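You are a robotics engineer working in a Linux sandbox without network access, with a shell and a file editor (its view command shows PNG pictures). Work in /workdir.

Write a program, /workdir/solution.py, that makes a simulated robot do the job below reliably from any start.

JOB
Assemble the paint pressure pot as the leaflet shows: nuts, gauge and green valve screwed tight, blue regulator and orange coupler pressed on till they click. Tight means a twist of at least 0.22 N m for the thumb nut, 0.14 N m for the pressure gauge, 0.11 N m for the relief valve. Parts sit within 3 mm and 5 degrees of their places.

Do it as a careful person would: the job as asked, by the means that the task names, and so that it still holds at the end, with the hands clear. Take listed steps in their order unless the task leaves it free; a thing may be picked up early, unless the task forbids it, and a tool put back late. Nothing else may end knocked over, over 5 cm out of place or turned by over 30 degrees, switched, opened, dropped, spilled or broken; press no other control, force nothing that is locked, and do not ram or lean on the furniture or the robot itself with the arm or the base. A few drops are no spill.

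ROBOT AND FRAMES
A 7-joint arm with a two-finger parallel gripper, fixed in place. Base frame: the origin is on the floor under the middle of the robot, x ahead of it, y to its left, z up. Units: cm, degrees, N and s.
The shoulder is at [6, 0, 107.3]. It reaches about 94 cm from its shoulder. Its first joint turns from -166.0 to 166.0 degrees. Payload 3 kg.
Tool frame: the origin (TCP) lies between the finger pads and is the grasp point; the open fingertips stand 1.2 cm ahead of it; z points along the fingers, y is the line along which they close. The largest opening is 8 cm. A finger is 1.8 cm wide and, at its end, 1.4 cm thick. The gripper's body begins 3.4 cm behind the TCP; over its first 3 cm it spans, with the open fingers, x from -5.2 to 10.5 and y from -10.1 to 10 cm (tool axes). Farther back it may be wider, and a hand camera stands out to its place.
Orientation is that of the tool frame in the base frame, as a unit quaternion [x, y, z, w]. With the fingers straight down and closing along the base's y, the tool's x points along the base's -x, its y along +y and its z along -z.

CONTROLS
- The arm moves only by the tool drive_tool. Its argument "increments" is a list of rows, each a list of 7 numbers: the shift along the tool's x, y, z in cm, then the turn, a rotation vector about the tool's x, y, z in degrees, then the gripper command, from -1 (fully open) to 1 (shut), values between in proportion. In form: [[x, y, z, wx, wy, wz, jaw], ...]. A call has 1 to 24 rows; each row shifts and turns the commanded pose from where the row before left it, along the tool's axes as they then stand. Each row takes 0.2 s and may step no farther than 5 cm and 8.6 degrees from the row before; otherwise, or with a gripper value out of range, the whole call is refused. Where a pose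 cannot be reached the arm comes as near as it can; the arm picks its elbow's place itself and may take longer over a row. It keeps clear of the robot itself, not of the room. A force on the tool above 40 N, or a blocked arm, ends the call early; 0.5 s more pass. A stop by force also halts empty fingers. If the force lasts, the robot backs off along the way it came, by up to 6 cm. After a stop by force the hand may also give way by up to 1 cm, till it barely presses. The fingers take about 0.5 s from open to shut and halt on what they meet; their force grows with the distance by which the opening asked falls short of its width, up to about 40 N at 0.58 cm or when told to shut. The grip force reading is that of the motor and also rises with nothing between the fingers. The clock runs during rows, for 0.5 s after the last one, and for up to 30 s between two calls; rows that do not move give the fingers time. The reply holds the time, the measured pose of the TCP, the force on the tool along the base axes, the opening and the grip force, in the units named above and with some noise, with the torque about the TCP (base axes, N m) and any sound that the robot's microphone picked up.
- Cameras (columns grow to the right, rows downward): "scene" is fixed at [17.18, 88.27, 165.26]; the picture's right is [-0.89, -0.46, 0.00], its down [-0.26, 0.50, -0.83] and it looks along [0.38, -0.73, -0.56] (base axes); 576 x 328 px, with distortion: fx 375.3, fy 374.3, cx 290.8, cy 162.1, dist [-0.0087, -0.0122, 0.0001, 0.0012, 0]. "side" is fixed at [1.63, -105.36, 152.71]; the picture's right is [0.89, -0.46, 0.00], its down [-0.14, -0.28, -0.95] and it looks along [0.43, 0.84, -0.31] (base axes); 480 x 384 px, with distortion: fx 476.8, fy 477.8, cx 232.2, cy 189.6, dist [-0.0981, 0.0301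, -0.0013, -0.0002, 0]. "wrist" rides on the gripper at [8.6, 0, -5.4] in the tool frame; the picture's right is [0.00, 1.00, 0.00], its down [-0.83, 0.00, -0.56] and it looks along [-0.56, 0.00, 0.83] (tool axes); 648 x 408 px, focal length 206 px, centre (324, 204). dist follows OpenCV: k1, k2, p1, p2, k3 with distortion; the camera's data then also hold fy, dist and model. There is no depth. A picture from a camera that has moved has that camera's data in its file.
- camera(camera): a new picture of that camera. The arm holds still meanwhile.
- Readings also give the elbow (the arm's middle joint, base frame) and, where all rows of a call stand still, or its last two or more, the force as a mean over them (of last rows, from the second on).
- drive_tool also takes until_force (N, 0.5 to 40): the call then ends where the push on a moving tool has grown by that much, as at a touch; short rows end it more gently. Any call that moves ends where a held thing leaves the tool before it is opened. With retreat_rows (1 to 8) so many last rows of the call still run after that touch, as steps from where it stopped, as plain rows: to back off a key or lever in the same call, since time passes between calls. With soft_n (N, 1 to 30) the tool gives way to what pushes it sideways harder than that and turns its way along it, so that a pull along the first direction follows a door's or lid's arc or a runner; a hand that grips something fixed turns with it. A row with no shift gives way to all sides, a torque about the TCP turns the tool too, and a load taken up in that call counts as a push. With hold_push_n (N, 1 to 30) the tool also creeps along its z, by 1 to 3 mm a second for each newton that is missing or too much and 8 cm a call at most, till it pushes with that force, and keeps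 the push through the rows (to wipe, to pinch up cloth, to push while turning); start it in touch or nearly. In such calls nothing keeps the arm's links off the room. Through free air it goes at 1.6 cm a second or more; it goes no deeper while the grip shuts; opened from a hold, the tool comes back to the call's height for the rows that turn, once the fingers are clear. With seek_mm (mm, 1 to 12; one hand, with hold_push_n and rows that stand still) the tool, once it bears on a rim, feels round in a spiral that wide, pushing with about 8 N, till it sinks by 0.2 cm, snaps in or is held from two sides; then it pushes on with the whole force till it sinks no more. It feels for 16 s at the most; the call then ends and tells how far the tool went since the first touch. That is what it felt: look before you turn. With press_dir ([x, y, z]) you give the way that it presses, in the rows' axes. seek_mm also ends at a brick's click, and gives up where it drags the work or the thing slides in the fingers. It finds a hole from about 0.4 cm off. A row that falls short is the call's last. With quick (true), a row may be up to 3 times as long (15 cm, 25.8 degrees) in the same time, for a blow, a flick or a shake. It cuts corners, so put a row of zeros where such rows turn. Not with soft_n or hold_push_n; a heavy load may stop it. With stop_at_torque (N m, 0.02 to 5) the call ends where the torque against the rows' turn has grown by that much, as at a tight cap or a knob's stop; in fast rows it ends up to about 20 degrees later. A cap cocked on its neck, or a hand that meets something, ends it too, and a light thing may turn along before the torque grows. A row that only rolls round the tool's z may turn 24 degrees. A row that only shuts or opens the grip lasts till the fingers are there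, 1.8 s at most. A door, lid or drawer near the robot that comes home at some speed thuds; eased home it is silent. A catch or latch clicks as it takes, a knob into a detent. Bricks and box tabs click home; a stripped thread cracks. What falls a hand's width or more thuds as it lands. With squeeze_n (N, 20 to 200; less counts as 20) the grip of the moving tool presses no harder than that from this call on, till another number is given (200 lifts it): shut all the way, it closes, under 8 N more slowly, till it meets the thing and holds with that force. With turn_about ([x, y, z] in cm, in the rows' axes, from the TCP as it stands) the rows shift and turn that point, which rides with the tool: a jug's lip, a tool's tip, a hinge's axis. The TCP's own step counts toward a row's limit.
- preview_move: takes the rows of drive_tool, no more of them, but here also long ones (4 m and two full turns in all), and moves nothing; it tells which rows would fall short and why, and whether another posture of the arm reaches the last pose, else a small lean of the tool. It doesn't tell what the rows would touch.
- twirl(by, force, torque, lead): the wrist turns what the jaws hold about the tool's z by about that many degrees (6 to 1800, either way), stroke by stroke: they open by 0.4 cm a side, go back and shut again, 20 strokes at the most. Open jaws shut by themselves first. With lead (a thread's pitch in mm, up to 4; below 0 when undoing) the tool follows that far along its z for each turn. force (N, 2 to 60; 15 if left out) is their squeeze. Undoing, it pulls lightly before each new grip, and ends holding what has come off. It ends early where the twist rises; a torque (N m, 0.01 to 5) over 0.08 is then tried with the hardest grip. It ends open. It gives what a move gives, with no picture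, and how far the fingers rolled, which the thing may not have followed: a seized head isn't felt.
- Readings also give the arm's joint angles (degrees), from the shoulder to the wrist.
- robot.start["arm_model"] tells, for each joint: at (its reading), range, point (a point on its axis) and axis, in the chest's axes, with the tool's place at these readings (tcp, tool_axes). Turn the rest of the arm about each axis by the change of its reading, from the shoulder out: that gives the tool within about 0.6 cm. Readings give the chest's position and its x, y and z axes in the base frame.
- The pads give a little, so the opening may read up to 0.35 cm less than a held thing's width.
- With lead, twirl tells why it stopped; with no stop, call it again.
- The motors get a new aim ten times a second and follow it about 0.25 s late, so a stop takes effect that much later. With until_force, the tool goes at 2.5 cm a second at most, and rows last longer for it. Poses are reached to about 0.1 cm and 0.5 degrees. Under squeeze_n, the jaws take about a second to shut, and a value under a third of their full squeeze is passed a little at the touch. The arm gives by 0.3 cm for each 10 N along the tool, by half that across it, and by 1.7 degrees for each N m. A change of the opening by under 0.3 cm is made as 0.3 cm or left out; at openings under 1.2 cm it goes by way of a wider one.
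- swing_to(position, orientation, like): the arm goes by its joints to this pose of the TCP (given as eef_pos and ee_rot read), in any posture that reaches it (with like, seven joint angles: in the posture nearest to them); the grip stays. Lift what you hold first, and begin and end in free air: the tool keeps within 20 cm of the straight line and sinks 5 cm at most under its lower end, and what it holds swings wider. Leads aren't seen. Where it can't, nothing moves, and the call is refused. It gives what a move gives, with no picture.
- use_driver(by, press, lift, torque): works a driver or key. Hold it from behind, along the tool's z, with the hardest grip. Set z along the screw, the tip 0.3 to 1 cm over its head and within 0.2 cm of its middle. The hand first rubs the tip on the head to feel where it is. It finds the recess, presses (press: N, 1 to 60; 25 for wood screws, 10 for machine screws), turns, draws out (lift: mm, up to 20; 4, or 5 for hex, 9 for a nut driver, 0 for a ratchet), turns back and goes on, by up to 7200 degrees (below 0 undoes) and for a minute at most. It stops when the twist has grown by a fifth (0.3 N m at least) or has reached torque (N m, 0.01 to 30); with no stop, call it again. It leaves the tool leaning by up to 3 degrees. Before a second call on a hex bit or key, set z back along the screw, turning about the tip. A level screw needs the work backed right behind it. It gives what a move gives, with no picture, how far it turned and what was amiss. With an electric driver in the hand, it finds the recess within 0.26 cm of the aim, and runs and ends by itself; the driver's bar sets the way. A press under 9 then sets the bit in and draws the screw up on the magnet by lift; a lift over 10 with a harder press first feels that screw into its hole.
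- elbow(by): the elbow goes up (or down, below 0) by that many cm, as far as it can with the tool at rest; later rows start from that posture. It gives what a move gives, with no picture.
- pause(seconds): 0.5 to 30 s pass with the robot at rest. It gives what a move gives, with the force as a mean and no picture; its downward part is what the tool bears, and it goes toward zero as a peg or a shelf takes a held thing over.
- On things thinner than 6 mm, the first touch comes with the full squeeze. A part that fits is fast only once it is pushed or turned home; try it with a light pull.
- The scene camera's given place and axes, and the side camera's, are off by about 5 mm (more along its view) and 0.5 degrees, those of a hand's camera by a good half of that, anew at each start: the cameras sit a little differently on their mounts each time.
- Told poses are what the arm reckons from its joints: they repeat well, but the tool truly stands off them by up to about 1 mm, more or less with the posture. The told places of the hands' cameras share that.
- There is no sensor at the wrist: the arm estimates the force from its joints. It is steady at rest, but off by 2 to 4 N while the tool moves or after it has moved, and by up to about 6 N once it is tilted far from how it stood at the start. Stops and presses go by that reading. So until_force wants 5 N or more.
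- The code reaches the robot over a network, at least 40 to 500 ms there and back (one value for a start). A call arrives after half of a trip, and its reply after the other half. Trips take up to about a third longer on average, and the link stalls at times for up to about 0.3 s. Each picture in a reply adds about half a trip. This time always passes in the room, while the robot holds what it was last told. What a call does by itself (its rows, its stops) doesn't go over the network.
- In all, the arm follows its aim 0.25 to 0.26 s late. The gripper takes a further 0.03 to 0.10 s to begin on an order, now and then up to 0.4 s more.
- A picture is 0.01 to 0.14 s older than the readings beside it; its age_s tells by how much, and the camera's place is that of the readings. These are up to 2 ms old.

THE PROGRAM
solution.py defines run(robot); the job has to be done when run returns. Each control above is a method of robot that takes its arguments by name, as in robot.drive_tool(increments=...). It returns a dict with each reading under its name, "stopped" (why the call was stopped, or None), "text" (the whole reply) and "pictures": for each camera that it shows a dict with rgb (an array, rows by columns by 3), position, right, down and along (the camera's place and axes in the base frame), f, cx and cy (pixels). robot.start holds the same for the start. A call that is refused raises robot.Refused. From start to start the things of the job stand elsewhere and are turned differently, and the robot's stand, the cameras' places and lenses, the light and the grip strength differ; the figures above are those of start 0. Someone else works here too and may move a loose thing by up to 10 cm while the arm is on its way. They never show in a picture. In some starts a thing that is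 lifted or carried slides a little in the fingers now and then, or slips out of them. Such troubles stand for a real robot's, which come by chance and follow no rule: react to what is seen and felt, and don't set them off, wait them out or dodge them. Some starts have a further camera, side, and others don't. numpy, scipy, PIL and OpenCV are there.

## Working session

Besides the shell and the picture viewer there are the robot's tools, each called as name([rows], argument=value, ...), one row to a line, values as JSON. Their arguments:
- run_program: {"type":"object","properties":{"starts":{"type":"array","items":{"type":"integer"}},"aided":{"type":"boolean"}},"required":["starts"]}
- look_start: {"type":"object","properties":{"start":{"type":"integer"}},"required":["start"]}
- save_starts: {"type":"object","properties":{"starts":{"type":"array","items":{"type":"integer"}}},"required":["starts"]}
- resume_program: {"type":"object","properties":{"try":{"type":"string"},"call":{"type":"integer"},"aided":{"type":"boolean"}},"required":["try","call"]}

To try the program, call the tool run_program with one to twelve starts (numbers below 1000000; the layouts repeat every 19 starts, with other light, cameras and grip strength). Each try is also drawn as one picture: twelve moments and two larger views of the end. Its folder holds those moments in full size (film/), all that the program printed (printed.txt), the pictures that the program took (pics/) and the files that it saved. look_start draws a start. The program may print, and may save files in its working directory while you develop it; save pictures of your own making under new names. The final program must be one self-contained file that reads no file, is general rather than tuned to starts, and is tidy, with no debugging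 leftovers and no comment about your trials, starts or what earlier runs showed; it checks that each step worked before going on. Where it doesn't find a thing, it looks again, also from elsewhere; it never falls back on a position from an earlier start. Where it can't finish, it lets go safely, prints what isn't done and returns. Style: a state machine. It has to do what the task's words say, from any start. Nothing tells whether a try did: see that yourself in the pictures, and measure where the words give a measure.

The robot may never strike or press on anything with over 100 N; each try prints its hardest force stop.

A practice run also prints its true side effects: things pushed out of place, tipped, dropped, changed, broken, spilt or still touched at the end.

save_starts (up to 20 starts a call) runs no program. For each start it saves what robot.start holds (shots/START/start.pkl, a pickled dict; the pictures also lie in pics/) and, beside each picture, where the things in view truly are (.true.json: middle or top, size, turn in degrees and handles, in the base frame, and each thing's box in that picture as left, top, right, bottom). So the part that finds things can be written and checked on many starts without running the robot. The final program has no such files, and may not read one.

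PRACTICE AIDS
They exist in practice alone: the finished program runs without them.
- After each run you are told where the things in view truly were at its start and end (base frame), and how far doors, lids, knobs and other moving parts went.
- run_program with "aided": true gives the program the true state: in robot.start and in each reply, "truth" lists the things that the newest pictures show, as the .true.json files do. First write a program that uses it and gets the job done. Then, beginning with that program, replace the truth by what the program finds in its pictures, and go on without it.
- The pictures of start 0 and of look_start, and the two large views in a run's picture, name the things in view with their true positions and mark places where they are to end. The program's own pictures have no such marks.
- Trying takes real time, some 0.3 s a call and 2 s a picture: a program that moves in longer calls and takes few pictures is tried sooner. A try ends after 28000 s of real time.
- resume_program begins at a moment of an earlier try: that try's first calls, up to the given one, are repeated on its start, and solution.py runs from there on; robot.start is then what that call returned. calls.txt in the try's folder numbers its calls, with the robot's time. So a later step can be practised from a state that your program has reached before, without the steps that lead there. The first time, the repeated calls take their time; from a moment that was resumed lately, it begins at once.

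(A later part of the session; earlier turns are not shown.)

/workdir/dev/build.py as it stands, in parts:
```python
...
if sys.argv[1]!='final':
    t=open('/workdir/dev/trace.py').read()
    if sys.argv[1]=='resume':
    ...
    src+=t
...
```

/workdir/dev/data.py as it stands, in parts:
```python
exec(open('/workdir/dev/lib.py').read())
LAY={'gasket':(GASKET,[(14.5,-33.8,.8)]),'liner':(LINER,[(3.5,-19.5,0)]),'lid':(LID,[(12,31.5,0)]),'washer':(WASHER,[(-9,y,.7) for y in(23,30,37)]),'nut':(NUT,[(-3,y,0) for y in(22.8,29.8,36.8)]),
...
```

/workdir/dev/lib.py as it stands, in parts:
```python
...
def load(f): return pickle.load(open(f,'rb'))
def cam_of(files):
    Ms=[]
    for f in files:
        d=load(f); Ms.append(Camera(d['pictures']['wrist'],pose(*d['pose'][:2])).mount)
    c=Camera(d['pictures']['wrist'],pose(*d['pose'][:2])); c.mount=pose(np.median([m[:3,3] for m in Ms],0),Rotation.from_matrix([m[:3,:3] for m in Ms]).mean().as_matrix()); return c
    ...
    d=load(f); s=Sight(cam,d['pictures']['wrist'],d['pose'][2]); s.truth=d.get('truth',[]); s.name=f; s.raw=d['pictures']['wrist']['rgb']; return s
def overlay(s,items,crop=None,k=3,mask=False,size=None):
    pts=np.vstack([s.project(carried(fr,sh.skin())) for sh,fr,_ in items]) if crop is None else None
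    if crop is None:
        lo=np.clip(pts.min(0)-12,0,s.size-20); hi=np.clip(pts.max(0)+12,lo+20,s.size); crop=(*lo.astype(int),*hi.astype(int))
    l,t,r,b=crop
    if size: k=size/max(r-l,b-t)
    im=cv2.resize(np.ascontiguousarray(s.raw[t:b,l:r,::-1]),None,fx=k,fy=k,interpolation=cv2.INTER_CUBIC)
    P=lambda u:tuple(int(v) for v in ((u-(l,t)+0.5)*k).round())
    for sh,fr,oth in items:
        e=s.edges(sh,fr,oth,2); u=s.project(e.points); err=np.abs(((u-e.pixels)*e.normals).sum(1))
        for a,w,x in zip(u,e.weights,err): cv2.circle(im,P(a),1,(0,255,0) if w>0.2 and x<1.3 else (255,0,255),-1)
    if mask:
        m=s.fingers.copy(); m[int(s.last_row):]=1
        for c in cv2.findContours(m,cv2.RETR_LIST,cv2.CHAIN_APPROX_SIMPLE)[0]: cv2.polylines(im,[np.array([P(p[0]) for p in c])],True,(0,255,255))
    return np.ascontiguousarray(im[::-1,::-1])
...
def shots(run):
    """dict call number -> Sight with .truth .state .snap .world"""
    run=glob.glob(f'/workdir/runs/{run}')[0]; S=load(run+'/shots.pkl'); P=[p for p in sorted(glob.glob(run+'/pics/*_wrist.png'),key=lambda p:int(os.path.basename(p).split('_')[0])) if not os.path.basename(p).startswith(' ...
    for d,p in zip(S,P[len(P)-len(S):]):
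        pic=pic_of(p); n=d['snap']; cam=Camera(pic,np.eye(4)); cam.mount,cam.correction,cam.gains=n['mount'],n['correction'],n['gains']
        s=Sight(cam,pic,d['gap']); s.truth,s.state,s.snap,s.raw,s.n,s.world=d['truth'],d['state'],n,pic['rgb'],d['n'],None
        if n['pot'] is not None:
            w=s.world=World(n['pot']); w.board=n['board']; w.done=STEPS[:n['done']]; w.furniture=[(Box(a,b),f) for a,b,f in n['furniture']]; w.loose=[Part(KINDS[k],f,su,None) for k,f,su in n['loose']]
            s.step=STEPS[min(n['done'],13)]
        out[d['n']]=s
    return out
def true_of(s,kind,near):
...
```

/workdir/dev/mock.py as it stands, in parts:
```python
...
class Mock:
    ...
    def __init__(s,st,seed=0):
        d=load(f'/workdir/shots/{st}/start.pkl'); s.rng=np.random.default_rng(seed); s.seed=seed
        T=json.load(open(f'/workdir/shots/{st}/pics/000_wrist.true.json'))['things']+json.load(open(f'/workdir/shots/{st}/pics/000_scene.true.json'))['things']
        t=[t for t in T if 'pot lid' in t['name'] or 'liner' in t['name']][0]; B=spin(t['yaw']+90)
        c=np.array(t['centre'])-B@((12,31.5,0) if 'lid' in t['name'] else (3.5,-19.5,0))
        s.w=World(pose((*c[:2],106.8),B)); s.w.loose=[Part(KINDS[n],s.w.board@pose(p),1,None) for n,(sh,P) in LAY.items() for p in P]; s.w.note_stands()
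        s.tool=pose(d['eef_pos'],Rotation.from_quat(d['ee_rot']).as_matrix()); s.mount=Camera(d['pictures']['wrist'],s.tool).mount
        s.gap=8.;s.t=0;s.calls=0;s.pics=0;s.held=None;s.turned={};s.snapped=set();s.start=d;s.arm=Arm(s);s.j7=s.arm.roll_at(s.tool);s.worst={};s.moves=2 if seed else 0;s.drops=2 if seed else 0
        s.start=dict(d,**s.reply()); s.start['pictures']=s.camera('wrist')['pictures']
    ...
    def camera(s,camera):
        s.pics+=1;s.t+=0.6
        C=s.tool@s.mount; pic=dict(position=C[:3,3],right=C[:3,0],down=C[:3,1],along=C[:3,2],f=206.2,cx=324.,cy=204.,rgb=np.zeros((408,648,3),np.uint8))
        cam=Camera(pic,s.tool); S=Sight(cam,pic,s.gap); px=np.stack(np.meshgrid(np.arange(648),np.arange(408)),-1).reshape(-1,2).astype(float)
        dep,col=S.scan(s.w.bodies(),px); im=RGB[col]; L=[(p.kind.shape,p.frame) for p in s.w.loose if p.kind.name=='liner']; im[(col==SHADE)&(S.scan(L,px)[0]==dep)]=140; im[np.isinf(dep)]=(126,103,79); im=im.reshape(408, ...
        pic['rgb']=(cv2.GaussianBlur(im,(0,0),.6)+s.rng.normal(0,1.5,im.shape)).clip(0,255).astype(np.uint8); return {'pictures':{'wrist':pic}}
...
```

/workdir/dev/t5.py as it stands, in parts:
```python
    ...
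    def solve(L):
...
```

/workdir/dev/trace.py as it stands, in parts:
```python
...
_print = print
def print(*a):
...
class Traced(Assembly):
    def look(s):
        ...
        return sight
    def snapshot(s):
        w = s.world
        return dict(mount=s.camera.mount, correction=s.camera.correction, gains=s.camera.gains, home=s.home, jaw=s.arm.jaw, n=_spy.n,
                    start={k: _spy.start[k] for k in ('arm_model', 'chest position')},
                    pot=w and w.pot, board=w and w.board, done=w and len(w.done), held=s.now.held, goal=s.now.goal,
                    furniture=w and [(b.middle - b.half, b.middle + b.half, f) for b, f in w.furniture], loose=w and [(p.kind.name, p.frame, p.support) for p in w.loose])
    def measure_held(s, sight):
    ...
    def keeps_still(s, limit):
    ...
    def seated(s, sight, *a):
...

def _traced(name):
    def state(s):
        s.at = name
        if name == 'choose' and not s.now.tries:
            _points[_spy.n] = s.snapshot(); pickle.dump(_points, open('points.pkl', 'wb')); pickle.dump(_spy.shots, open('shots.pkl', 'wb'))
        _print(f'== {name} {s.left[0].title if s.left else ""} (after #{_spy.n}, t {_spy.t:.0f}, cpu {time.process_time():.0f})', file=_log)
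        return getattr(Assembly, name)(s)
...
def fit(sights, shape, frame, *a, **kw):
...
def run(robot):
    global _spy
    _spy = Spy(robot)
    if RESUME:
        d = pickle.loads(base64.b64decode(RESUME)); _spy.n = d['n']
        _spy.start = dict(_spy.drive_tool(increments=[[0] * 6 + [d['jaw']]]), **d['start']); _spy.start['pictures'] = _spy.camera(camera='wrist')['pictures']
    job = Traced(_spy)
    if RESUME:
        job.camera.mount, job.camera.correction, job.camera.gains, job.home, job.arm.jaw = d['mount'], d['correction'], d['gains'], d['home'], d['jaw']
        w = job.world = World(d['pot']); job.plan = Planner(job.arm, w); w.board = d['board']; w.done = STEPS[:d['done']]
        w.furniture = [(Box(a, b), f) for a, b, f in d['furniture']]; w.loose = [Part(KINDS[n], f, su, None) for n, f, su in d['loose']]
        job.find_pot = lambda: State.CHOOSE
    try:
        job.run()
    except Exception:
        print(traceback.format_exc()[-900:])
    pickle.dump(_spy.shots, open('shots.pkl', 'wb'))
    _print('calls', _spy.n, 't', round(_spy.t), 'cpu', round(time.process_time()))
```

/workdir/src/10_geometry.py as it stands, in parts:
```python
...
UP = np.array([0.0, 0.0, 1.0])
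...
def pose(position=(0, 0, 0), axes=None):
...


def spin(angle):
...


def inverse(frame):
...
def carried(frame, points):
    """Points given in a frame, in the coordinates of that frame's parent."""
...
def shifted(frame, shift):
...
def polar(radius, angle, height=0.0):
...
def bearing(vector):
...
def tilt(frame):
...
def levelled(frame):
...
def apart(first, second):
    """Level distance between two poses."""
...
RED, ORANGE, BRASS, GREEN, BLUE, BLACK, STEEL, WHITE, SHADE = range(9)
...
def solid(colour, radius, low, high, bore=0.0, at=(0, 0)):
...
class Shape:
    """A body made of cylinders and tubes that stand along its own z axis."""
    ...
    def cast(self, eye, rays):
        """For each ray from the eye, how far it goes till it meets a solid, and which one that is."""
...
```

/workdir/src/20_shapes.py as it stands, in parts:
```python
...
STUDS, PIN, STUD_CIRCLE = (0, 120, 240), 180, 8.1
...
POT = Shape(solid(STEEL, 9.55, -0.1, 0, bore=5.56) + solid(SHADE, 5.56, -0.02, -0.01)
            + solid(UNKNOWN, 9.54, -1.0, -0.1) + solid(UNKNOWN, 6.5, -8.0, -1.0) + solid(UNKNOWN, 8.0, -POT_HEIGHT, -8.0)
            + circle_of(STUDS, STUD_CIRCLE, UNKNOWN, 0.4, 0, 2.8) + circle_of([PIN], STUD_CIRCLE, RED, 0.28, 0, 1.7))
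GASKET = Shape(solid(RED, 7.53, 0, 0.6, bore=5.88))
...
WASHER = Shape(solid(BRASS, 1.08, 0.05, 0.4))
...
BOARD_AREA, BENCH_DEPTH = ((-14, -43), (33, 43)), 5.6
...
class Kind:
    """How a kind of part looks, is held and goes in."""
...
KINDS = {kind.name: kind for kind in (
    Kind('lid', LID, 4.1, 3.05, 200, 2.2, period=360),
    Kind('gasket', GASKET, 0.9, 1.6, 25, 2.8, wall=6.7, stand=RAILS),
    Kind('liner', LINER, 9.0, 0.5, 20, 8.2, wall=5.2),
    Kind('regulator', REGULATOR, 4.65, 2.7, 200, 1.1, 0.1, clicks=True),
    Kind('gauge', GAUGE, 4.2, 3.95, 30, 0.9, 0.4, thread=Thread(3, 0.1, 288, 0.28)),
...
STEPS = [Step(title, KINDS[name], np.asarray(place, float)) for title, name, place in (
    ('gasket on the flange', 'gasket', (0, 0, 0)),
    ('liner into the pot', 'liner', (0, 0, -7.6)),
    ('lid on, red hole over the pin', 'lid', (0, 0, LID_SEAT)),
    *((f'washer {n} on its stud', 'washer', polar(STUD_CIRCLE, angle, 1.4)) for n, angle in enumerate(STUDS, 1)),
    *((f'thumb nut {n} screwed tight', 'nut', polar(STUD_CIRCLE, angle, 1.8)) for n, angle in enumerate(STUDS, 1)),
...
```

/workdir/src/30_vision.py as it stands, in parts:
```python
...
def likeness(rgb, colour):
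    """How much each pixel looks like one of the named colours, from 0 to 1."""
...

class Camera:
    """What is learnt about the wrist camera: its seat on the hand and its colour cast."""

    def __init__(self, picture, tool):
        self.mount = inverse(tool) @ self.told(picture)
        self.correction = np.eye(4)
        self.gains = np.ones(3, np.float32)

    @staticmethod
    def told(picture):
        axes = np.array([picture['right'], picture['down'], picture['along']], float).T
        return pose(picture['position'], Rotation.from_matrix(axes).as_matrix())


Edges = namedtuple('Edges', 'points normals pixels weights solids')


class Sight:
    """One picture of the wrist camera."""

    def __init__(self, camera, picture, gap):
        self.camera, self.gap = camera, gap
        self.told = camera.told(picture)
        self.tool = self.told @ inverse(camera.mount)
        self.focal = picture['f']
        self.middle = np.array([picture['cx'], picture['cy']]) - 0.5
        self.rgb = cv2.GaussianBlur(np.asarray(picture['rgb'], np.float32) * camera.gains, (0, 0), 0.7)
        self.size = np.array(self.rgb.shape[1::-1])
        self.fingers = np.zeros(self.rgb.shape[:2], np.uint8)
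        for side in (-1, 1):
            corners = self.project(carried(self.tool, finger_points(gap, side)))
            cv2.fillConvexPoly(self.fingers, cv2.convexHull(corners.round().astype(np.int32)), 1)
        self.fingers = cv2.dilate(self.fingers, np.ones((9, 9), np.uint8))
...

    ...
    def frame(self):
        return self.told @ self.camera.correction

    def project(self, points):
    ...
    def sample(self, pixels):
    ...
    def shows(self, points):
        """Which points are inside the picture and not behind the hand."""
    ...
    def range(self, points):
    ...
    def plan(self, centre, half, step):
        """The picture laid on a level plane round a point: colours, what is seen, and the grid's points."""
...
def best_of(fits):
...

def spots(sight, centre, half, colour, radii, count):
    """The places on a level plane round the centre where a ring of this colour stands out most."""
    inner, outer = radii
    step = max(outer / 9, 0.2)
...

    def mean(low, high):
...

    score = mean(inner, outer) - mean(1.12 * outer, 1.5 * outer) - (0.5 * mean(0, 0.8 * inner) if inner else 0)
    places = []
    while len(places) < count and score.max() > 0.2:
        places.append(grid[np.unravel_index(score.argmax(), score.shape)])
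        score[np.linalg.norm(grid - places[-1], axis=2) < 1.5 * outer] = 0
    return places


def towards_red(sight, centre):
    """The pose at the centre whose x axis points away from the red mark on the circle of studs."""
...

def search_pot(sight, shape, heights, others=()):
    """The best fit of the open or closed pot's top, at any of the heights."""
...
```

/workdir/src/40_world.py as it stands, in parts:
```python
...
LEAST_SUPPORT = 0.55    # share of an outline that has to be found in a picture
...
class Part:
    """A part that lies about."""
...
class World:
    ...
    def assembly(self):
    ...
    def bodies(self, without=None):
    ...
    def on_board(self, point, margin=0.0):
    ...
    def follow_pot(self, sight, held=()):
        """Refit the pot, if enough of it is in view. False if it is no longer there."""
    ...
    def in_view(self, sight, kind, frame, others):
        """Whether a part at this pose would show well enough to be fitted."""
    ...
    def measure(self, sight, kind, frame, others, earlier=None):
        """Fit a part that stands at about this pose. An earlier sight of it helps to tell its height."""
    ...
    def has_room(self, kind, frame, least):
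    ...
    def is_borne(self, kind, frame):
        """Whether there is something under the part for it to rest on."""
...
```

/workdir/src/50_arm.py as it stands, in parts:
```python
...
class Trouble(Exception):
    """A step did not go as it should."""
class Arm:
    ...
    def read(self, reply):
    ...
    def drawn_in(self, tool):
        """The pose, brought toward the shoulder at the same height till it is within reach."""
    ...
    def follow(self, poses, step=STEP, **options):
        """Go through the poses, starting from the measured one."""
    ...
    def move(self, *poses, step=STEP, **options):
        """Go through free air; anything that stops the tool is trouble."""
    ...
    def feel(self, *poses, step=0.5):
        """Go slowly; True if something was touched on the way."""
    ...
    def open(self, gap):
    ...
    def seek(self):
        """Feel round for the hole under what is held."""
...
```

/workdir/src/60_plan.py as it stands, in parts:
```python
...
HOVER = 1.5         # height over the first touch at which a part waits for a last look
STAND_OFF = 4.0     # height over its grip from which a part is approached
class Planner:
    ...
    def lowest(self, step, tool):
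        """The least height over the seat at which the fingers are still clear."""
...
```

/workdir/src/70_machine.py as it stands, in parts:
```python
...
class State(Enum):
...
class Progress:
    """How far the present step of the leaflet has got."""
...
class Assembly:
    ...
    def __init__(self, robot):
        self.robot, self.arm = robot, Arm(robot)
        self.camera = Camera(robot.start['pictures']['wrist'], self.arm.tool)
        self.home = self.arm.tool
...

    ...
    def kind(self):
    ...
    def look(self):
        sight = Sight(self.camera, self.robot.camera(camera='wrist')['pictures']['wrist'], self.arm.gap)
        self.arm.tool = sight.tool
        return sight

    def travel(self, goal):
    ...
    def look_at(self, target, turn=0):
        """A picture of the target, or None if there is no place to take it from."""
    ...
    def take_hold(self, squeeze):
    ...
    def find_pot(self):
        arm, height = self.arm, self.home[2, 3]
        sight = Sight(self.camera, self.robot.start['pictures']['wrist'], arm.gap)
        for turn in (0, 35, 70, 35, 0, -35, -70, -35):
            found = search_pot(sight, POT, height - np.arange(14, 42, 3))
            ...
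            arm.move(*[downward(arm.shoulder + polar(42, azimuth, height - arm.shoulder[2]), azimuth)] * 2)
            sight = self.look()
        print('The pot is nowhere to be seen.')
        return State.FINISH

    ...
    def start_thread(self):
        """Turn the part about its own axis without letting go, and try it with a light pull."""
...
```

```bash
cd /workdir; python3 - <<'E'
import re
p='/workdir/src/30_vision.py'; s=open(p).read()
a=s.index('class Camera:'); b=s.index("Edges = namedtuple")
s=s[:a]+'''class Camera:
    """What is learnt about the wrist camera: its seat on the hand and its colour cast."""

    def __init__(self):
        self.pairs = []                 # poses of tool and camera that were told together
        self.offset = np.zeros(3)       # by which the camera's told places differ from the arm's, in the base frame
        self.mount = np.eye(4)          # told pose in the tool frame
        self.correction = np.eye(4)     # true pose, from the told one
        self.gains = np.ones(3, np.float32)

    def learn(self, tool, told):
        self.pairs.append((tool, told))
        slopes = np.vstack([np.hstack([np.eye(3), tool[:3, :3]]) for tool, _ in self.pairs])
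        gaps = np.concatenate([told[:3, 3] - tool[:3, 3] for tool, told in self.pairs])
        solution = np.linalg.solve(slopes.T @ slopes + np.diag([0.05, 0.05, 1, 0, 0, 0]), slopes.T @ gaps)
        turns = Rotation.from_matrix([tool[:3, :3].T @ told[:3, :3] for tool, told in self.pairs])
        self.offset, self.mount = solution[:3], pose(solution[3:], turns.mean().as_matrix())


'''+s[b:]
s=s.replace('''    def __init__(self, camera, picture, gap):
        self.camera, self.gap = camera, gap
        self.told = camera.told(picture)
        self.tool = self.told @ inverse(camera.mount)
''','''    def __init__(self, camera, picture, tool, gap):
        axes = np.array([picture['right'], picture['down'], picture['along']], float).T
        self.told = pose(picture['position'], Rotation.from_matrix(axes).as_matrix())
        camera.learn(tool, self.told)
        self.camera, self.gap = camera, gap
        self.tool = shifted(self.told, -camera.offset) @ inverse(camera.mount)
''')
s=s.replace("return self.told @ self.camera.correction","return shifted(self.told, -self.camera.offset) @ self.camera.correction")
a=s.index('def search_pot(')
s=s[:a]+'''def rings(sight, centre, half, radii, count):
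    """The places on a level plane round the centre where circular edges of these radii stand out most."""
    step = 0.35
    colours, seen, grid = sight.plan(centre, half, step)
    across, down = (cv2.Sobel(cv2.GaussianBlur(colours, (0, 0), 1.0), -1, *order) / 8 for order in ((1, 0), (0, 1)))
    grain = ((across + 1j * down) ** 2).sum(2)      # the edge's direction, doubled so that its sign drops out
    grain *= seen / (np.abs(grain) + 12)
    reach = int(max(radii) / step) + 3
    rows, columns = np.mgrid[-reach:reach + 1, -reach:reach + 1] * step
    band = sum(np.abs(np.hypot(rows, columns) - radius) < 0.5 for radius in radii)
    kernel = band * np.exp(2j * np.arctan2(rows, columns)) / band.sum()
    score = sum(cv2.filter2D(part(grain).astype(np.float32), -1, part(kernel), borderType=cv2.BORDER_CONSTANT)
                for part in (np.real, np.imag))
    return peaks(score, grid, 0.12, 4.0, count)


def search_pot(sight, shape, heights, others=()):
    """The best fit of the open or closed pot's top, at any of the heights."""
    fits, centre = [], sight.frame[:3, 3] + polar(15, bearing(sight.frame[:3, 2]))
    radii = [radius for radius in (shape.radius[0], shape.bore[0]) if radius]
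    for height in heights:
        for place in rings(sight, (*centre[:2], height), 45, radii, 3):
            found = fit([sight], shape, pose(place), (2, 2, 2, 0, 0, 0), others, spans=(10, 5))
            if found.support > 0.3:
                frame = shifted(towards_red(sight, found.frame[:3, 3] + 0.8 * UP), -0.8 * UP)
                fits.append(fit([sight], shape, frame, (1, 1, 1, 0, 0, 8), others, spans=(6, 3, 2)))
    return best_of(found for found in fits if found.count > 50)


'''
s=s.replace('''    places = []
    while len(places) < count and score.max() > 0.2:
        places.append(grid[np.unravel_index(score.argmax(), score.shape)])
        score[np.linalg.norm(grid - places[-1], axis=2) < 1.5 * outer] = 0
    return places
''','''    return peaks(score, grid, 0.2, 1.5 * outer, count)
''').replace('''def spots(sight,''','''def peaks(score, grid, least, spacing, count):
    places = []
    while len(places) < count and score.max() > least:
        places.append(grid[np.unravel_index(score.argmax(), score.shape)])
        score[np.linalg.norm(grid - places[-1], axis=2) < spacing] = 0
    return places


def spots(sight,''')
open(p,'w').write(s)
p='/workdir/src/70_machine.py'; s=open(p).read()
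s=s.replace("Camera(robot.start['pictures']['wrist'], self.arm.tool)","Camera()")
s=s.replace("""        sight = Sight(self.camera, self.robot.camera(camera='wrist')['pictures']['wrist'], self.arm.gap)
""","""        picture = self.robot.camera(camera='wrist')['pictures']['wrist']
        sight = Sight(self.camera, picture, self.arm.tool, self.arm.gap)
""").replace("""        sight = Sight(self.camera, self.robot.start['pictures']['wrist'], arm.gap)
""","""        sight = self.look()
""")
open(p,'w').write(s)
p='/workdir/dev/lib.py'; s=open(p).read()
a=s.index('def cam_of'); b=s.index('def overlay')
s=s[:a]+'''def told_of(pic): return pose(pic['position'],Rotation.from_matrix(np.array([pic['right'],pic['down'],pic['along']],float).T).as_matrix())
def frozen(c): c.learn=lambda *a:None; return c
def cam_of(files):
    c=Camera()
    for f in files:
        d=load(f); c.learn(pose(*d['pose'][:2]),told_of(d['pictures']['wrist']))
    return frozen(c)
def sight(cam,f):
    d=load(f); s=Sight(cam,d['pictures']['wrist'],None,d['pose'][2]); s.truth=d.get('truth',[]); s.name=f; s.raw=d['pictures']['wrist']['rgb']; return s
'''+s[b:]
s=s.replace("cam=Camera(pic,np.eye(4)); cam.mount,","cam=frozen(Camera()); cam.offset=n.get('offset',np.zeros(3)); cam.mount,").replace("s=Sight(cam,pic,d['gap'])","s=Sight(cam,pic,None,d['gap'])")
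open(p,'w').write(s)
p='/workdir/dev/trace.py'; s=open(p).read()
s=s.replace("return dict(mount=s.camera.mount,","return dict(offset=s.camera.offset, pairs=s.camera.pairs[:40] if pairs else None, mount=s.camera.mount,").replace("def snapshot(s):","def snapshot(s, pairs=False):").replace("_points[_spy.n] = s.snapshot()","_points[_spy.n] = s.snapshot(True)")
s=s.replace("        w = job.world = World","        job.camera.pairs, job.camera.offset = d['pairs'], d['offset']\n        w = job.world = World").replace("; _spy.start['pictures'] = _spy.camera(camera='wrist')['pictures']","")
open(p,'w').write(s)
p='/workdir/dev/mock.py'; s=open(p).read()
s=s.replace("s.mount=Camera(d['pictures']['wrist'],s.tool).mount","s.mount=inverse(s.tool)@told_of(d['pictures']['wrist'])").replace("cam=Camera(pic,s.tool); S=Sight(cam,pic,s.gap)","S=Sight(Camera(),pic,s.tool,s.gap)")
open(p,'w').write(s)
E
cat dev/data.py; cat > dev/t2.py <<'E'
exec(open('/workdir/dev/lib.py').read())
T0=time.time()
for st in range(19):
    d=load(f'/workdir/shots/{st}/start.pkl'); tool=pose(d['eef_pos'],Rotation.from_quat(d['ee_rot']).as_matrix()); s=Sight(Camera(),d['pictures']['wrist'],tool,8)
    T=json.load(open(f'/workdir/shots/{st}/pics/000_wrist.true.json'))['things']+json.load(open(f'/workdir/shots/{st}/pics/000_scene.true.json'))['things']
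    t=[t for t in T if 'pot lid' in t['name'] or 'liner' in t['name']][0]; B=spin(t['yaw']+90); c=np.array(t['centre'])-B@((12,31.5,0) if 'lid' in t['name'] else (3.5,-19.5,0)); c[2]=106.8
    f=search_pot(s,POT,tool[2,3]-np.arange(14,42,3)); print(st,round(f.support,2),f.count,None if f.frame is None else ((f.frame[:3,3]-c).round(1),round(bearing(f.frame[:3,0]))))
print(time.time()-T0)
for n,s in shots('018_start0').items():
    print(n,[(round(f.support,2),None if f.frame is None else f.frame[:3,3].round().tolist()) for f in (search_pot(s,POT,H) for H in (135.5-np.arange(14,42,3),[105],[108.5]))])
E
python3 dev/t2.py
```

```text
exec(open('/workdir/dev/lib.py').read())
LAY={'gasket':(GASKET,[(14.5,-33.8,.8)]),'liner':(LINER,[(3.5,-19.5,0)]),'lid':(LID,[(12,31.5,0)]),'washer':(WASHER,[(-9,y,.7) for y in(23,30,37)]),'nut':(NUT,[(-3,y,0) for y in(22.8,29.8,36.8)]),
 'valve':(VALVE,[(-8.5,-25,0)]),'gauge':(GAUGE,[(-8.5,-31.5,0)]),'tube':(TUBE,[(0,-32.5,0)]),'coupler':(COUPLER,[(-8.5,-19,0)]),'regulator':(REGULATOR,[(-8.5,-38.5,0)])}
def start015(st):
    r=f'/workdir/runs/015_start{st}/'; cam=cam_of(glob.glob(r+'c?.pkl')); P,by=load(r+'board.pkl')
    S=[sight(cam,r+f'c{k}.pkl') for k in range(4)]
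    f=fit(S,POT,pose(P+[0,0,9.2],spin(by)),(2,2,2,0,0,10),spans=(8,3,2,2),camera_leeway=(.3,.3,.3,.4,.4,.4))
    return cam,f.frame,S,r
def start0():
    fs=[f'/workdir/runs/006_start0/pot{k}.pkl' for k in range(16)]; cam=cam_of(fs); S=[sight(cam,f) for f in fs]
    f=fit(S,POT,pose((60.5,11.5,106.8)),(2,2,2,0,0,10),spans=(8,3,2,2),camera_leeway=(.3,.3,.3,.4,.4,.4)); return cam,f.frame,S
ST=(20,22,25,27,29,30,34,36)
0 0.89 276 (array([ 0. , -0.1,  0.3]), 1)
1 0.94 402 (array([-0.3, -0.2,  0.4]), 0)
2 0.96 395 (array([0.3, 0.1, 0. ]), 1)
3 0.78 310 (array([-0.2, -0.4,  0.4]), 45)
4 0.96 410 (array([-0.1, -0.3, -0.3]), 45)
5 0.99 436 (array([ 0.2, -0. ,  0.2]), 45)
6 0.86 333 (array([-0.1, -0.2, -0.6]), 45)
7 0.84 251 (array([ 0.3, -0.4, -0.2]), -1)
8 0.67 125 (array([ 0.2, -1.4,  1. ]), -174)
9 1.0 429 (array([-0.1,  0.3, -0.3]), 44)
10 0.98 400 (array([-0.3,  0.1,  0.2]), 0)
11 0.92 327 (array([-0.4,  0.2,  0.2]), 44)
12 0.85 334 (array([-0.6,  0.3,  0.5]), 45)
13 0.9 198 (array([ 0.4, -0.4,  0.2]), 180)
14 0.77 143 (array([ 0.4, -0.4, -0.2]), 180)
15 0.94 283 (array([-0. , -0.3, -0.1]), 45)
16 0.95 440 (array([ 0.2, -0. ,  0.1]), 45)
17 0.97 348 (array([ 0.1, -0. , -0.2]), 0)
18 0.9 168 (array([0.2, 0.2, 0.1]), 45)
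17.809196949005127
2 [(1.0, [61.0, 12.0, 107.0]), (1.0, [61.0, 12.0, 107.0]), (1.0, [61.0, 12.0, 107.0])]
4 [(0.91, [61.0, 11.0, 107.0]), (0.9, [61.0, 11.0, 107.0]), (0.91, [61.0, 11.0, 107.0])]
6 [(0.99, [61.0, 12.0, 107.0]), (0.99, [61.0, 12.0, 107.0]), (0.99, [61.0, 12.0, 107.0])]
8 [(0.92, [61.0, 12.0, 107.0]), (0.91, [61.0, 12.0, 107.0]), (0.91, [61.0, 12.0, 107.0])]
10 [(0.84, [61.0, 12.0, 107.0]), (0.83, [61.0, 12.0, 107.0]), (0.83, [61.0, 12.0, 107.0])]
12 [(0.8, [60.0, 12.0, 107.0]), (0.79, [60.0, 12.0, 107.0]), (0.79, [60.0, 12.0, 107.0])]
14 [(0.93, [61.0, 12.0, 107.0]), (0.93, [61.0, 12.0, 107.0]), (0.93, [61.0, 12.0, 107.0])]
16 [(0.87, [61.0, 11.0, 107.0]), (0.85, [61.0, 11.0, 107.0]), (0.86, [61.0, 11.0, 107.0])]
18 [(1.0, [61.0, 12.0, 107.0]), (1.0, [61.0, 12.0, 107.0]), (1.0, [61.0, 12.0, 107.0])]
20 [(0.35, [73.0, -23.0, 101.0]), (0.0, None), (0.0, None)]
22 [(0.39, [23.0, -85.0, 121.0]), (0.0, None), (0.32, [8.0, -82.0, 106.0])]
24 [(0.0, None), (0.0, None), (0.0, None)]
```

```bash
cd /workdir; cat > dev/t6.py <<'E'
exec(open('/workdir/dev/lib.py').read())
H=[];G=[]
for run in ('018_start50','018_start53','018_start60'):
    for n,s in shots(run).items():
        if s.world and s.step.kind.name=='washer':
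            if s.state=='carry':
                t=true_of(s,s.step.kind,s.tool[:3,3])
                if t['tilt']<5 and s.snap['goal'] is None: H.append((s,s.tool@s.snap['held']))
            elif s.state in('grasp','approach'):
                for p in s.world.loose:
                    if p.kind.name=='washer' and s.range(p.frame[:3,3])<24 and s.world.in_view(s,p.kind,p.frame,s.world.bodies(p)):
                        t=true_of(s,p.kind,p.frame[:3,3])
                        if abs(t['centre'][2]-98.5)<.1: G.append((s,pose((*t['centre'][:2],s.world.floor+.7))))
print(len(H),len(G))
def test(name,sh):
    E=[];F=[]
    for s,fr in H:
        A=spin(bearing(s.tool[:3,1])-90); f=fit([s],sh,fr,(1,1,1,.6,1.5,0),(),(5,3,2),pose(s.tool[:3,3],A)); E.append([*((f.frame[:3,3]-fr[:3,3])@A),f.support])
    for s,fr in G:
        f=fit([s],sh,fr,(1,1,1,0,0,0),(),(5,3,2)); F.append([f.frame[2,3]-fr[2,3],f.support,s.range(fr[:3,3])])
    E=np.array(E);F=np.array(F); near=F[:,2]<15
    print(name,'hand',E.mean(0),E.std(0),'| near',F[near,:2].mean(0),F[near,0].std().round(2),'far',F[~near,:2].mean(0),F[~near,0].std().round(2))
test('old',WASHER)
for R in (1.04,1.06,1.08):
  for c in (.08,.14):
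    test(f'{R} {c}',Shape(solid(BRASS,R,c,.4-c)+solid(BRASS,R-c,0,.4)))
E
python3 dev/t6.py
```

```text
6 38
old hand [ 0.302 -0.055 -0.174  0.949] [0.039 0.033 0.026 0.03 ] | near [-0.136  0.972] 0.1 far [-0.259  0.95 ] 0.29
1.04 0.08 hand [-0.345 -0.047  0.32   0.944] [0.053 0.034 0.032 0.031] | near [0.571 0.95 ] 0.09 far [0.552 0.934] 0.29
1.04 0.14 hand [-0.612 -0.046  0.512  0.9  ] [0.068 0.035 0.045 0.053] | near [0.523 0.886] 0.22 far [0.663 0.879] 0.33
1.06 0.08 hand [-0.185 -0.05   0.204  0.935] [0.047 0.035 0.026 0.041] | near [0.39  0.946] 0.1 far [0.326 0.927] 0.32
1.06 0.14 hand [-0.465 -0.048  0.407  0.892] [0.064 0.036 0.041 0.055] | near [0.392 0.887] 0.24 far [0.456 0.877] 0.36
1.08 0.08 hand [-0.049 -0.051  0.107  0.933] [0.046 0.035 0.023 0.039] | near [0.198 0.938] 0.14 far [0.084 0.928] 0.33
1.08 0.14 hand [-0.32  -0.049  0.304  0.893] [0.073 0.036 0.04  0.053] | near [0.231 0.881] 0.27 far [0.272 0.886] 0.38
```

```bash
cd /workdir; sed -i '/^test(.old/,$d' dev/t6.py; cat >> dev/t6.py <<'E'
for R,lo,hi in ((1.07,.07,.38),(1.08,.08,.37),(1.08,.1,.38),(1.07,.05,.4),(1.07,.1,.4)): test(f'{R} {lo} {hi}',Shape(solid(BRASS,R,lo,hi)))
E
python3 dev/t6.py
```

```text
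6 38
1.07 0.07 0.38 hand [ 0.124 -0.052 -0.042  0.95 ] [0.027 0.035 0.025 0.031] | near [0.04  0.972] 0.11 far [-0.043  0.942] 0.29
1.08 0.08 0.37 hand [ 0.163 -0.053 -0.07   0.943] [0.022 0.035 0.026 0.033] | near [-0.014  0.969] 0.12 far [-0.124  0.938] 0.31
1.08 0.1 0.38 hand [ 0.133 -0.052 -0.062  0.943] [0.024 0.035 0.024 0.031] | near [-0.033  0.975] 0.13 far [-0.125  0.939] 0.31
1.07 0.05 0.4 hand [ 0.222 -0.054 -0.117  0.952] [0.043 0.032 0.027 0.032] | near [-0.051  0.972] 0.1 far [-0.137  0.947] 0.27
1.07 0.1 0.4 hand [ 0.105 -0.052 -0.053  0.95 ] [0.025 0.035 0.033 0.031] | near [0.034 0.963] 0.12 far [-0.04   0.938] 0.3
```

```bash
cd /workdir; cat > dev/ed.py <<'E'
class Edit:
    def __init__(s,n):
        import glob; s.p=glob.glob(f'/workdir/src/{n}*.py')[0] if not n.startswith('/') else n; s.s=open(s.p).read()
    def r(s,a,b):
        assert s.s.count(a)==1,(s.s.count(a),a); s.s=s.s.replace(a,b); s.w(); return s
    def between(s,a,b,new):
        assert s.s.count(a)==1,(s.s.count(a),a); i=s.s.index(a); j=s.s.index(b,i+1) if b else len(s.s); s.s=s.s[:i]+new+s.s[j:]; s.w(); return s
    def w(s): open(s.p,'w').write(s.s)
E
python3 - <<'E'
exec(open('/workdir/dev/ed.py').read())
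e=Edit('20')
e.r("solid(BRASS, 1.08, 0.05, 0.4)","solid(BRASS, 1.07, 0.09, 0.38)").r("Kind('washer', WASHER, 0.9, 2.1, 30,","Kind('washer', WASHER, 0.9, 2.1, 200,")
e=Edit('30')
e.between("def towards_red(","def rings(",'''def towards_red(sights, centre):
    """The pose at the centre whose x axis points away from the red mark on the circle of studs."""
    angles = np.arange(0, 360, 2)
    points = centre + [[polar(STUD_CIRCLE + shift, angle) for angle in angles] for shift in (-0.3, 0, 0.3, 0.6)]
    redness = sum((likeness(sight.sample(sight.project(points)), RED) * sight.shows(points)).sum(0) for sight in sights)
    redness = sum(np.roll(redness, shift) * (4 - abs(shift)) for shift in range(-3, 4))
    return pose(centre, spin(angles[redness.argmax()] - PIN))


''').r("towards_red(sight, found","towards_red([sight], found")
e=Edit('40')
e.r("    sight: Sight            # in which it was last seen\n","")
e.between("    def measure(self","    def has_room(",'''    def measure(self, sight, kind, frame, others):
        """Fit a part that stands at about this pose. Only a close view tells its stand from the bare board."""
        distance = sight.range(frame[:3, 3])
        span = int(np.clip(0.9 * sight.focal / distance, 4, 12))
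        lean, turn = 2 * kind.large, min(kind.period / 6, 12)
        found = best_of(fit([sight], kind.shape, start, (1, 1, 0.6, lean, lean, turn), others, (span, span // 2, 2))
                        for start in kind.turnings(frame))
        over = found.frame[2, 3] - self.floor
        believed = over if distance < 15 * kind.shape.radius[0] else frame[2, 3] - self.floor
        level = min((0.0, kind.stand.height), key=lambda height: abs(believed - height))
        if found.support < 0.3 or abs(over - level) > 1.4:
            return found
        top = kind.shape.high[0] * UP
        ray = carried(found.frame, top) - sight.frame[:3, 3]
        foot = sight.frame[:3, 3] + ray * (self.floor + level + top[2] - sight.frame[2, 3]) / ray[2] - top
        resting = pose(foot, levelled(found.frame)[:3, :3])
        resting = fit([sight], kind.shape, resting, (0.5, 0.5, 0, 0, 0, turn), others, (3, 2))
        return resting if resting.support > found.support - 0.15 else found

    def update(self, sight):
        """Follow the loose parts that are in view; forget those that are gone, and look for them nearby."""
        gone = []
        for part in list(self.loose):
            others = self.bodies(part)
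            if self.in_view(sight, part.kind, part.frame, others):
                part.frame, support, _ = self.measure(sight, part.kind, part.frame, others)
                if support < LEAST_SUPPORT:
                    self.loose.remove(part)
                    gone.append(part.kind)
        for kind in gone:
            self.search(sight, kind, [self.floor])

    def search(self, sight, kind, levels):
        """Add the parts of this kind that stand at any of these heights."""
        shape = kind.shape
        centre = sight.frame[:3, 3] + polar(8, bearing(sight.frame[:3, 2]))
        radii = (shape.bore[0] if shape is GASKET else 0, shape.radius[0])
        for level in levels:
            for place in spots(sight, (*centre[:2], level + shape.high[0]), 30, shape.colour[0], radii, 8):
                frame = towards_red([sight], place) if kind.keyed else pose(place, self.board[:3, :3])
                frame, others = shifted(frame, -shape.high[0] * UP), self.bodies()
                if (self.on_board(place) == (level >= self.floor) and self.in_view(sight, kind, frame, others)
                        and self.has_room(kind, frame, -1.0)):
                    frame, support, _ = self.measure(sight, kind, frame, others)
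                    if (support >= LEAST_SUPPORT + 0.1 and self.has_room(kind, frame, -0.45)
                            and self.is_borne(kind, frame)):
                        self.loose.append(Part(kind, frame))

    def missing(self):
        """The kinds of which fewer parts are known than are still needed."""
        return Counter(step.kind for step in STEPS[len(self.done):]) - Counter(part.kind for part in self.loose)

''').r("    support: float\n","")
Edit('20').r('''        return self.shape.extent > 4
''','''        return self.shape.extent > 4

    def turnings(self, frame):
        """Poses from which a fit has to start if the part's turn is unknown."""
        angles = (0, self.period / 3, -self.period / 3) if self.period and not self.keyed else (0,)
        return [frame @ pose(axes=spin(angle)) for angle in angles]
''')
e=Edit('50')
e.r("    TOUCH = 7                           # force that counts as a touch\n","    TOUCH, LIGHT_TOUCH, SNAG = 7, 5, 13 # forces that stop a move; the last allows for a part's weight\n")
e.between("    def feel(","    def turn(",'''    def feel(self, *poses, step=0.5, force=TOUCH):
        """Go slowly; True if something was touched on the way."""
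        self.follow(poses, step, until_force=force)
        return bool(self.stopped)

    def rise(self, height):
        if self.feel(self.drawn_in(shifted(self.tool, height * UP)), force=self.SNAG):
            raise Trouble(self.stopped)

''')
e=Edit('70')
e.r("    VERIFY = auto()\n","    VERIFY = auto()\n    RETRIEVE = auto()\n")
e.r("        self.last_seen = None ","        self.let_go = None      # the tool's pose and the part's in it, when it was let go on its seat\n        self.last_seen = None ")
e.r("""        found = fit(sights, POT, self.world.pot, (2""","""        start = shifted(towards_red(sights, centre + 0.8 * UP), -0.8 * UP)
        found = fit(sights, POT, start, (2""")
e.r("""                    world.search(sight, kind)
            if not Counter(step.kind for step in STEPS) - Counter(part.kind for part in world.loose):
""","""                    world.search(sight, kind, [world.floor + kind.stand.height])
            if not world.missing():
""")
e.r("""        parts = [part for part in self.world.loose if part.kind is self.kind]
        if not parts:
            return State.SEARCH
""","""        if self.kind in self.world.missing():
            return State.SEARCH
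        parts = [part for part in self.world.loose if part.kind is self.kind]
""")
e.r("""                world.search(sight, self.kind, anywhere=True)
                if any(part.kind is self.kind for part in world.loose):
""","""                world.search(sight, self.kind, levels)
                if self.kind not in world.missing():
""").r("""        for turn, place in [(0, last)""","""        levels = (world.floor, world.pot[2, 3] + 0.7, world.pot[2, 3] + 2.9, world.floor - BENCH_DEPTH)
        for turn, place in [(0, last)""").r("print(f'No {self.kind.name} is to be seen.')","print(f'A {self.kind.name} is nowhere to be seen.')")
e.r("""        earlier = now.part.sight
        if not self.keeps_still(0.8):
            return State.CHOOSE
        if now.part.sight is earlier:
            raise Trouble(f'the {kind.name} is hidden from here')
""","""        if not self.keeps_still(0.8):
            return State.CHOOSE
""")
e.r("""        if not self.measure_held(sight):
            raise Trouble(f'the {self.kind.name} does not sit in the hand as it should')
        if not world""","""        if not self.measure_held(sight):
            now.askew = True
            raise Trouble(f'the {self.kind.name} does not sit in the hand as it should')
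        if not world""")
e.r("        self.goal = None   ","        self.askew = False      # it has tipped in the hand\n        self.goal = None   ")
e.r("(0.1, 0.1, 0.3, 0.6,","(0.08, 0.1, 0.3, 0.6,")
e.r("spot[:3, :3]), 0.0, None))\n        now.held, now.misses = None, 0","spot[:3, :3])))\n        now.held, now.misses, now.askew = None, 0, False")
e.between("        lowest = self.plan.lowest(","    def start_thread(",'''        lowest, hanging = self.plan.lowest(self.step, tool), arm.force[2]
        end = lowest - 0.25 * (lowest == kind.rest)
        slack = min(0.3, (kind.entry - kind.rest) / 2)
        self.sink((max(kind.entry - 0.5, end), end + 0.6, end), hanging)
        if self.height() > lowest + slack:
            arm.seek()
            if apart(arm.tool, tool) < 0.7:
                self.sink((end + 0.6, end), hanging)
        if self.height() > lowest + slack + 0.15 or apart(arm.tool, tool) > 0.7:
            now.failed.append(tool)
            raise Trouble(f'the {kind.name} does not go in')
        return State.START_THREAD if kind.thread else State.RELEASE

    def sink(self, heights, hanging):
        """Lower what is held straight down through these heights over its seat, till it bears on something."""
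        arm = self.arm
        for height in heights:
            drop = self.height() - height
            if arm.force[2] > hanging + 4:
                return
            if drop > 0.05:
                step, force = (0.4, arm.TOUCH) if drop > 1.6 else (0.1, arm.LIGHT_TOUCH)
                if arm.feel(shifted(arm.tool, -drop * UP), step=step, force=force):
                    return

''')
e.r("""            now.goal = pose((*(arm.tool @ now.held)[:2, 3], now.goal[2, 3]))
            now.held = None
        now.last""","""            now.goal = pose((*(arm.tool @ now.held)[:2, 3], now.goal[2, 3]))
            now.let_go, now.held = (arm.tool, now.held), None
        now.last""")
e.between("    def seated(","    # ------------------------------------------------------------ trouble",'''    def seated(self, sight, highest=0.3):
        """Whether the picture shows the part on its seat, no higher over it than given."""
        kind, seat = self.kind, self.world.seat(self.step)
        lean, turn = 2 * kind.large, min(kind.period / 6, 12)
        fits = []
        for start in kind.turnings(seat):
            for over, spans in ((0.0, (3, 2)), (0.0, (6, 3, 2)), (highest + 0.6, (6, 3, 2))):
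                found = fit([sight], kind.shape, shifted(start, over * UP), (0.2, 0.2, 0.15, lean, lean, turn),
                            self.world.assembly(), spans)
                fits.append(found._replace(support=found.support - 0.1 * bool(over)))
        frame, support, _ = best_of(fits)
        return (support >= 0.45 and apart(frame, seat) < 0.3 + 0.3 * kind.large
                and frame[2, 3] - seat[2, 3] < highest and tilt(frame) < 2.5)

    def verify(self):
        """Look at the part on its seat, if need be from other sides."""
        world, step = self.world, self.step
        for turn in (None, 40, 150):
            target = np.array([*world.seat(step)[:2, 3], world.pot[2, 3] - 2])
            sight = self.look() if turn is None else self.look_at(target, turn)
            if not sight or not (step.kind.keyed or world.follow_pot(sight, [(step.kind.shape, world.seat(step))])):
                continue
            if self.seated(sight) or (self.now.fast and turn):
                world.done.append(step)
                world.follow_pot(sight)
                self.now = Progress()
                print(f'Done: {step.title}.')
                return State.CHOOSE
        raise Trouble(f'the {step.kind.name} is not on its seat')

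    def retrieve(self):
        """Take the part again where it was let go, as it does not sit right."""
        arm, now = self.arm, self.now
        (tool, held), now.let_go = now.let_go, None
        self.travel(shifted(tool, STAND_OFF * UP))
        if arm.feel(shifted(tool, 0.6 * UP)) or arm.feel(tool, step=0.15):
            arm.move(shifted(arm.tool, 0.1 * UP))
        self.take_hold(self.kind.squeeze)
        now.held = inverse(arm.tool) @ tool @ held
        arm.rise(self.kind.entry + HOVER)
        return State.CARRY

''').r("if self.seated(sight, self.kind.rest + 0.3) is None:","if not self.seated(sight, self.kind.rest + 0.3):")
e.r("return State.REGRIP if now.turned else State.CHOOSE\n        if now.goal","return State.REGRIP if now.turned else State.RETRIEVE if now.let_go else State.CHOOSE\n        if now.goal")
e.r("            if arm.feel(shifted(arm.tool, max(self.kind.entry + HOVER - self.height(), 0.5) * UP)):","            if arm.feel(shifted(arm.tool, max(self.kind.entry + HOVER - self.height(), 0.5) * UP), force=arm.SNAG):")
e.r("State.SET_DOWN if now.misses >= 4 or","State.SET_DOWN if now.askew or now.misses >= 4 or")
e=Edit('/workdir/dev/trace.py')
e.r("(p.kind.name, p.frame, p.support)","(p.kind.name, p.frame, 1)").r("Part(KINDS[n], f, su, None)","Part(KINDS[n], f)").r(" f'support {s.now.part.support:.2f}',","").r("None if f is None else f[:3, 3] - s.world.seat(s.step)[:3, 3]","f")
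Edit('/workdir/dev/lib.py').r("Part(KINDS[k],f,su,None)","Part(KINDS[k],f)")
Edit('/workdir/dev/mock.py').r("s.w.board@pose(p),1,None)","s.w.board@pose(p))")
E
cat > dev/t7.py <<'E'
exec(open('/workdir/dev/lib.py').read())
class A(Assembly):
    def __init__(s,w): s.world=w; s.now=Progress()
for run in sys.argv[1:]:
  out=[]
  for n,s in shots(run).items():
    if s.state=='verify':
        a=A(s.world); k=a.kind; t=true_of(s,k,s.world.seat(a.step)[:3,3]); ok=k.keyed or s.world.follow_pot(s,[(k.shape,s.world.seat(a.step))])
        good=t is not None and np.linalg.norm(carried(s.world.seat(a.step),k.shape.middle)-t['centre'])<.45
        r=a.seated(s); out.append(f"{n}{k.name}:{'T' if good else 'F'}{'+' if r else '-'}{'' if ok else '(pot?)'}{'' if r==good else '!!'}")
  print(run,*out)
E
python3 dev/t7.py 018_start50 018_start53 018_start60; time python3 dev/mock.py 3,15
```

```text
018_start50 36gasket:T+ 55liner:T+ 75lid:T+ 94washer:F+!! 96washer:F+!! 98washer:F- 128washer:T+ 145washer:T+ 147washer:T+ 149washer:T+ 183washer:T-!!
018_start53 35gasket:T+ 53liner:T+ 71lid:T+ 92washer:F- 94washer:F- 96washer:F- 116washer:F- 118washer:F- 120washer:F- 171washer:T+ 173washer:T+
018_start60 33gasket:T+ 53liner:T+(pot?) 55liner:T+ 74lid:T+ 91washer:T+ 93washer:T+ 113washer:T+ 130washer:T+ 191nut:T+ 252nut:T+ 315nut:T+ 357valve:T+ 399gauge:T+ 420tube:T+ 446coupler:T+ 473regulator:T+
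== layout 3
The pot is assembled.
sim 957 calls 391 pics 65 real 42 off []
== layout 15
The pot is assembled.
sim 951 calls 391 pics 65 real 34 off []
real	1m16.742s
user	1m41.260s
sys	0m5.539s
```

```bash
cd /workdir; cat > dev/t8.py <<'E'
exec(open('/workdir/dev/lib.py').read())
for run in ('018_start50','018_start53','018_start60'):
  for n,s in shots(run).items():
    if s.state=='verify' and s.step.kind.name=='washer':
        w=s.world;k=s.step.kind;w.follow_pot(s,[(k.shape,w.seat(s.step))]);seat=w.seat(s.step); t=true_of(s,k,seat[:3,3])
        F=[fit([s],k.shape,shifted(seat,o*UP),(.2,.2,.15,0,0,0),w.assembly(),sp) for o,sp in((0.0, (3, 2)), (0.0, (6, 3, 2)), (.9, (6, 3, 2)))]
        print(n,t['centre'][2],t['tilt'],*[f'| {(f.frame[:3,3]-seat[:3,3]).round(2)} {f.support:.2f} {f.count}' for f in F])
E
python3 dev/t8.py
```

```text
94 109.4 47 | [0.24 0.09 0.2 ] 0.55 38 | [ 0.23 -0.    0.27] 0.60 40 | [-0.14 -0.28  1.07] 0.68 41
96 109.4 47 | [-0.01  0.1  -0.02] 0.69 29 | [-0.12  0.28 -0.57] 0.00 0 | [ 0.03 -0.13  0.86] 0.59 29
98 109.4 47 | [-0.04 -0.16  0.04] 0.37 30 | [-0.18 -0.27  0.05] 0.47 30 | [ 0.13 -0.16  0.86] 0.36 33
128 108.4 0 | [ 0.05 -0.15 -0.05] 0.59 32 | [ 0.23 -0.16  0.24] 0.67 33 | [ 0.24 -0.1   1.19] 0.72 39
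145 108.4 0 | [ 0.16 -0.03  0.05] 0.59 22 | [-0.38 -0.08 -0.53] 0.00 0 | [-0.12 -0.03  0.94] 0.00 39
147 108.4 0 | [ 0.1  -0.01  0.  ] 0.83 29 | [ 0.1  -0.01  0.  ] 0.93 29 | [ 0.11 -0.16  0.48] 0.79 29
149 108.4 0 | [ 0.11  0.03 -0.01] 1.00 30 | [ 0.11  0.02 -0.01] 1.00 30 | [0.25 0.08 0.52] 0.93 30
183 108.4 0 | [ 0.25 -0.17  0.24] 0.96 26 | [ 0.26 -0.17  0.24] 0.96 26 | [ 0.31 -0.2   0.71] 0.50 32
92 97.8 0 | [0. 0. 0.] 0.00 34 | [0. 0. 0.] 0.00 34 | [0.  0.  0.9] 0.00 37
94 97.8 0 | [0. 0. 0.] 0.00 25 | [0. 0. 0.] 0.00 25 | [0.  0.  0.9] 0.00 26
96 97.8 0 | [0. 0. 0.] 0.00 30 | [0. 0. 0.] 0.00 30 | [0.  0.  0.9] 0.00 31
116 109.3 77 | [ 0.02 -0.01  0.32] 0.71 35 | [ 0.01 -0.01  0.32] 0.63 38 | [0.4  0.32 1.01] 0.95 43
118 109.3 77 | [-0.13  0.16  0.06] 0.38 26 | [-0.13  0.18  0.05] 0.27 26 | [-0.2  -0.23  0.81] 0.37 27
120 109.3 77 | [-0.13 -0.08  0.02] 0.33 30 | [-0.31 -0.05  0.01] 0.50 30 | [-0.18  0.03  0.89] 0.37 30
171 108.4 0 | [ 0.1   0.03 -0.14] 1.00 24 | [ 0.13  0.09 -0.21] 0.96 27 | [-0.01 -0.02  0.89] 0.08 39
173 108.4 0 | [ 0.04 -0.16  0.05] 1.00 23 | [ 0.04 -0.16  0.04] 1.00 24 | [ 0.04 -0.41  0.47] 1.00 23
91 108.4 0 | [-0.14  0.09 -0.13] 0.91 23 | [-0.14  0.1  -0.14] 0.93 28 | [ 0.04 -0.08  0.95] 0.13 38
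93 108.4 0 | [-0.03 -0.09  0.17] 0.92 24 | [-0.03 -0.09  0.17] 0.92 24 | [ 0.02 -0.31  0.58] 0.81 26
113 108.4 0 | [-0.18  0.08  0.07] 0.94 33 | [-0.22  0.07  0.12] 0.91 33 | [ 0.08 -0.11  0.92] 0.08 38
130 108.4 0 | [-0.15 -0.15  0.09] 0.94 32 | [-0.15 -0.13  0.07] 0.91 32 | [0.09 0.06 0.9 ] 0.13 38
```

```bash
cd /workdir; python3 - <<'E'
exec(open('/workdir/dev/ed.py').read())
Edit('70').r('''        return (support >= 0.45 and apart''','''        flat = kind.shape.height < 1     # even when cocked, a ring shows much of a seated one's outline
        return (support >= max(0.45, flat * (0.85 - 0.07 * self.now.tries)) and apart''').r(''' * kind.large
                and frame[2, 3]''',''' * kind.large
                and frame[2, 3]''')
Edit('/workdir/dev/trace.py').r("_print(_spy.n, round(_spy.t), *a)","_print(_spy.n, ' '.join(map(str, a))[:(70 if 'Traceback' not in str(a) and 'File' not in str(a) else 900)])")
E
python3 dev/build.py dev
```

```text
1651 lines
```

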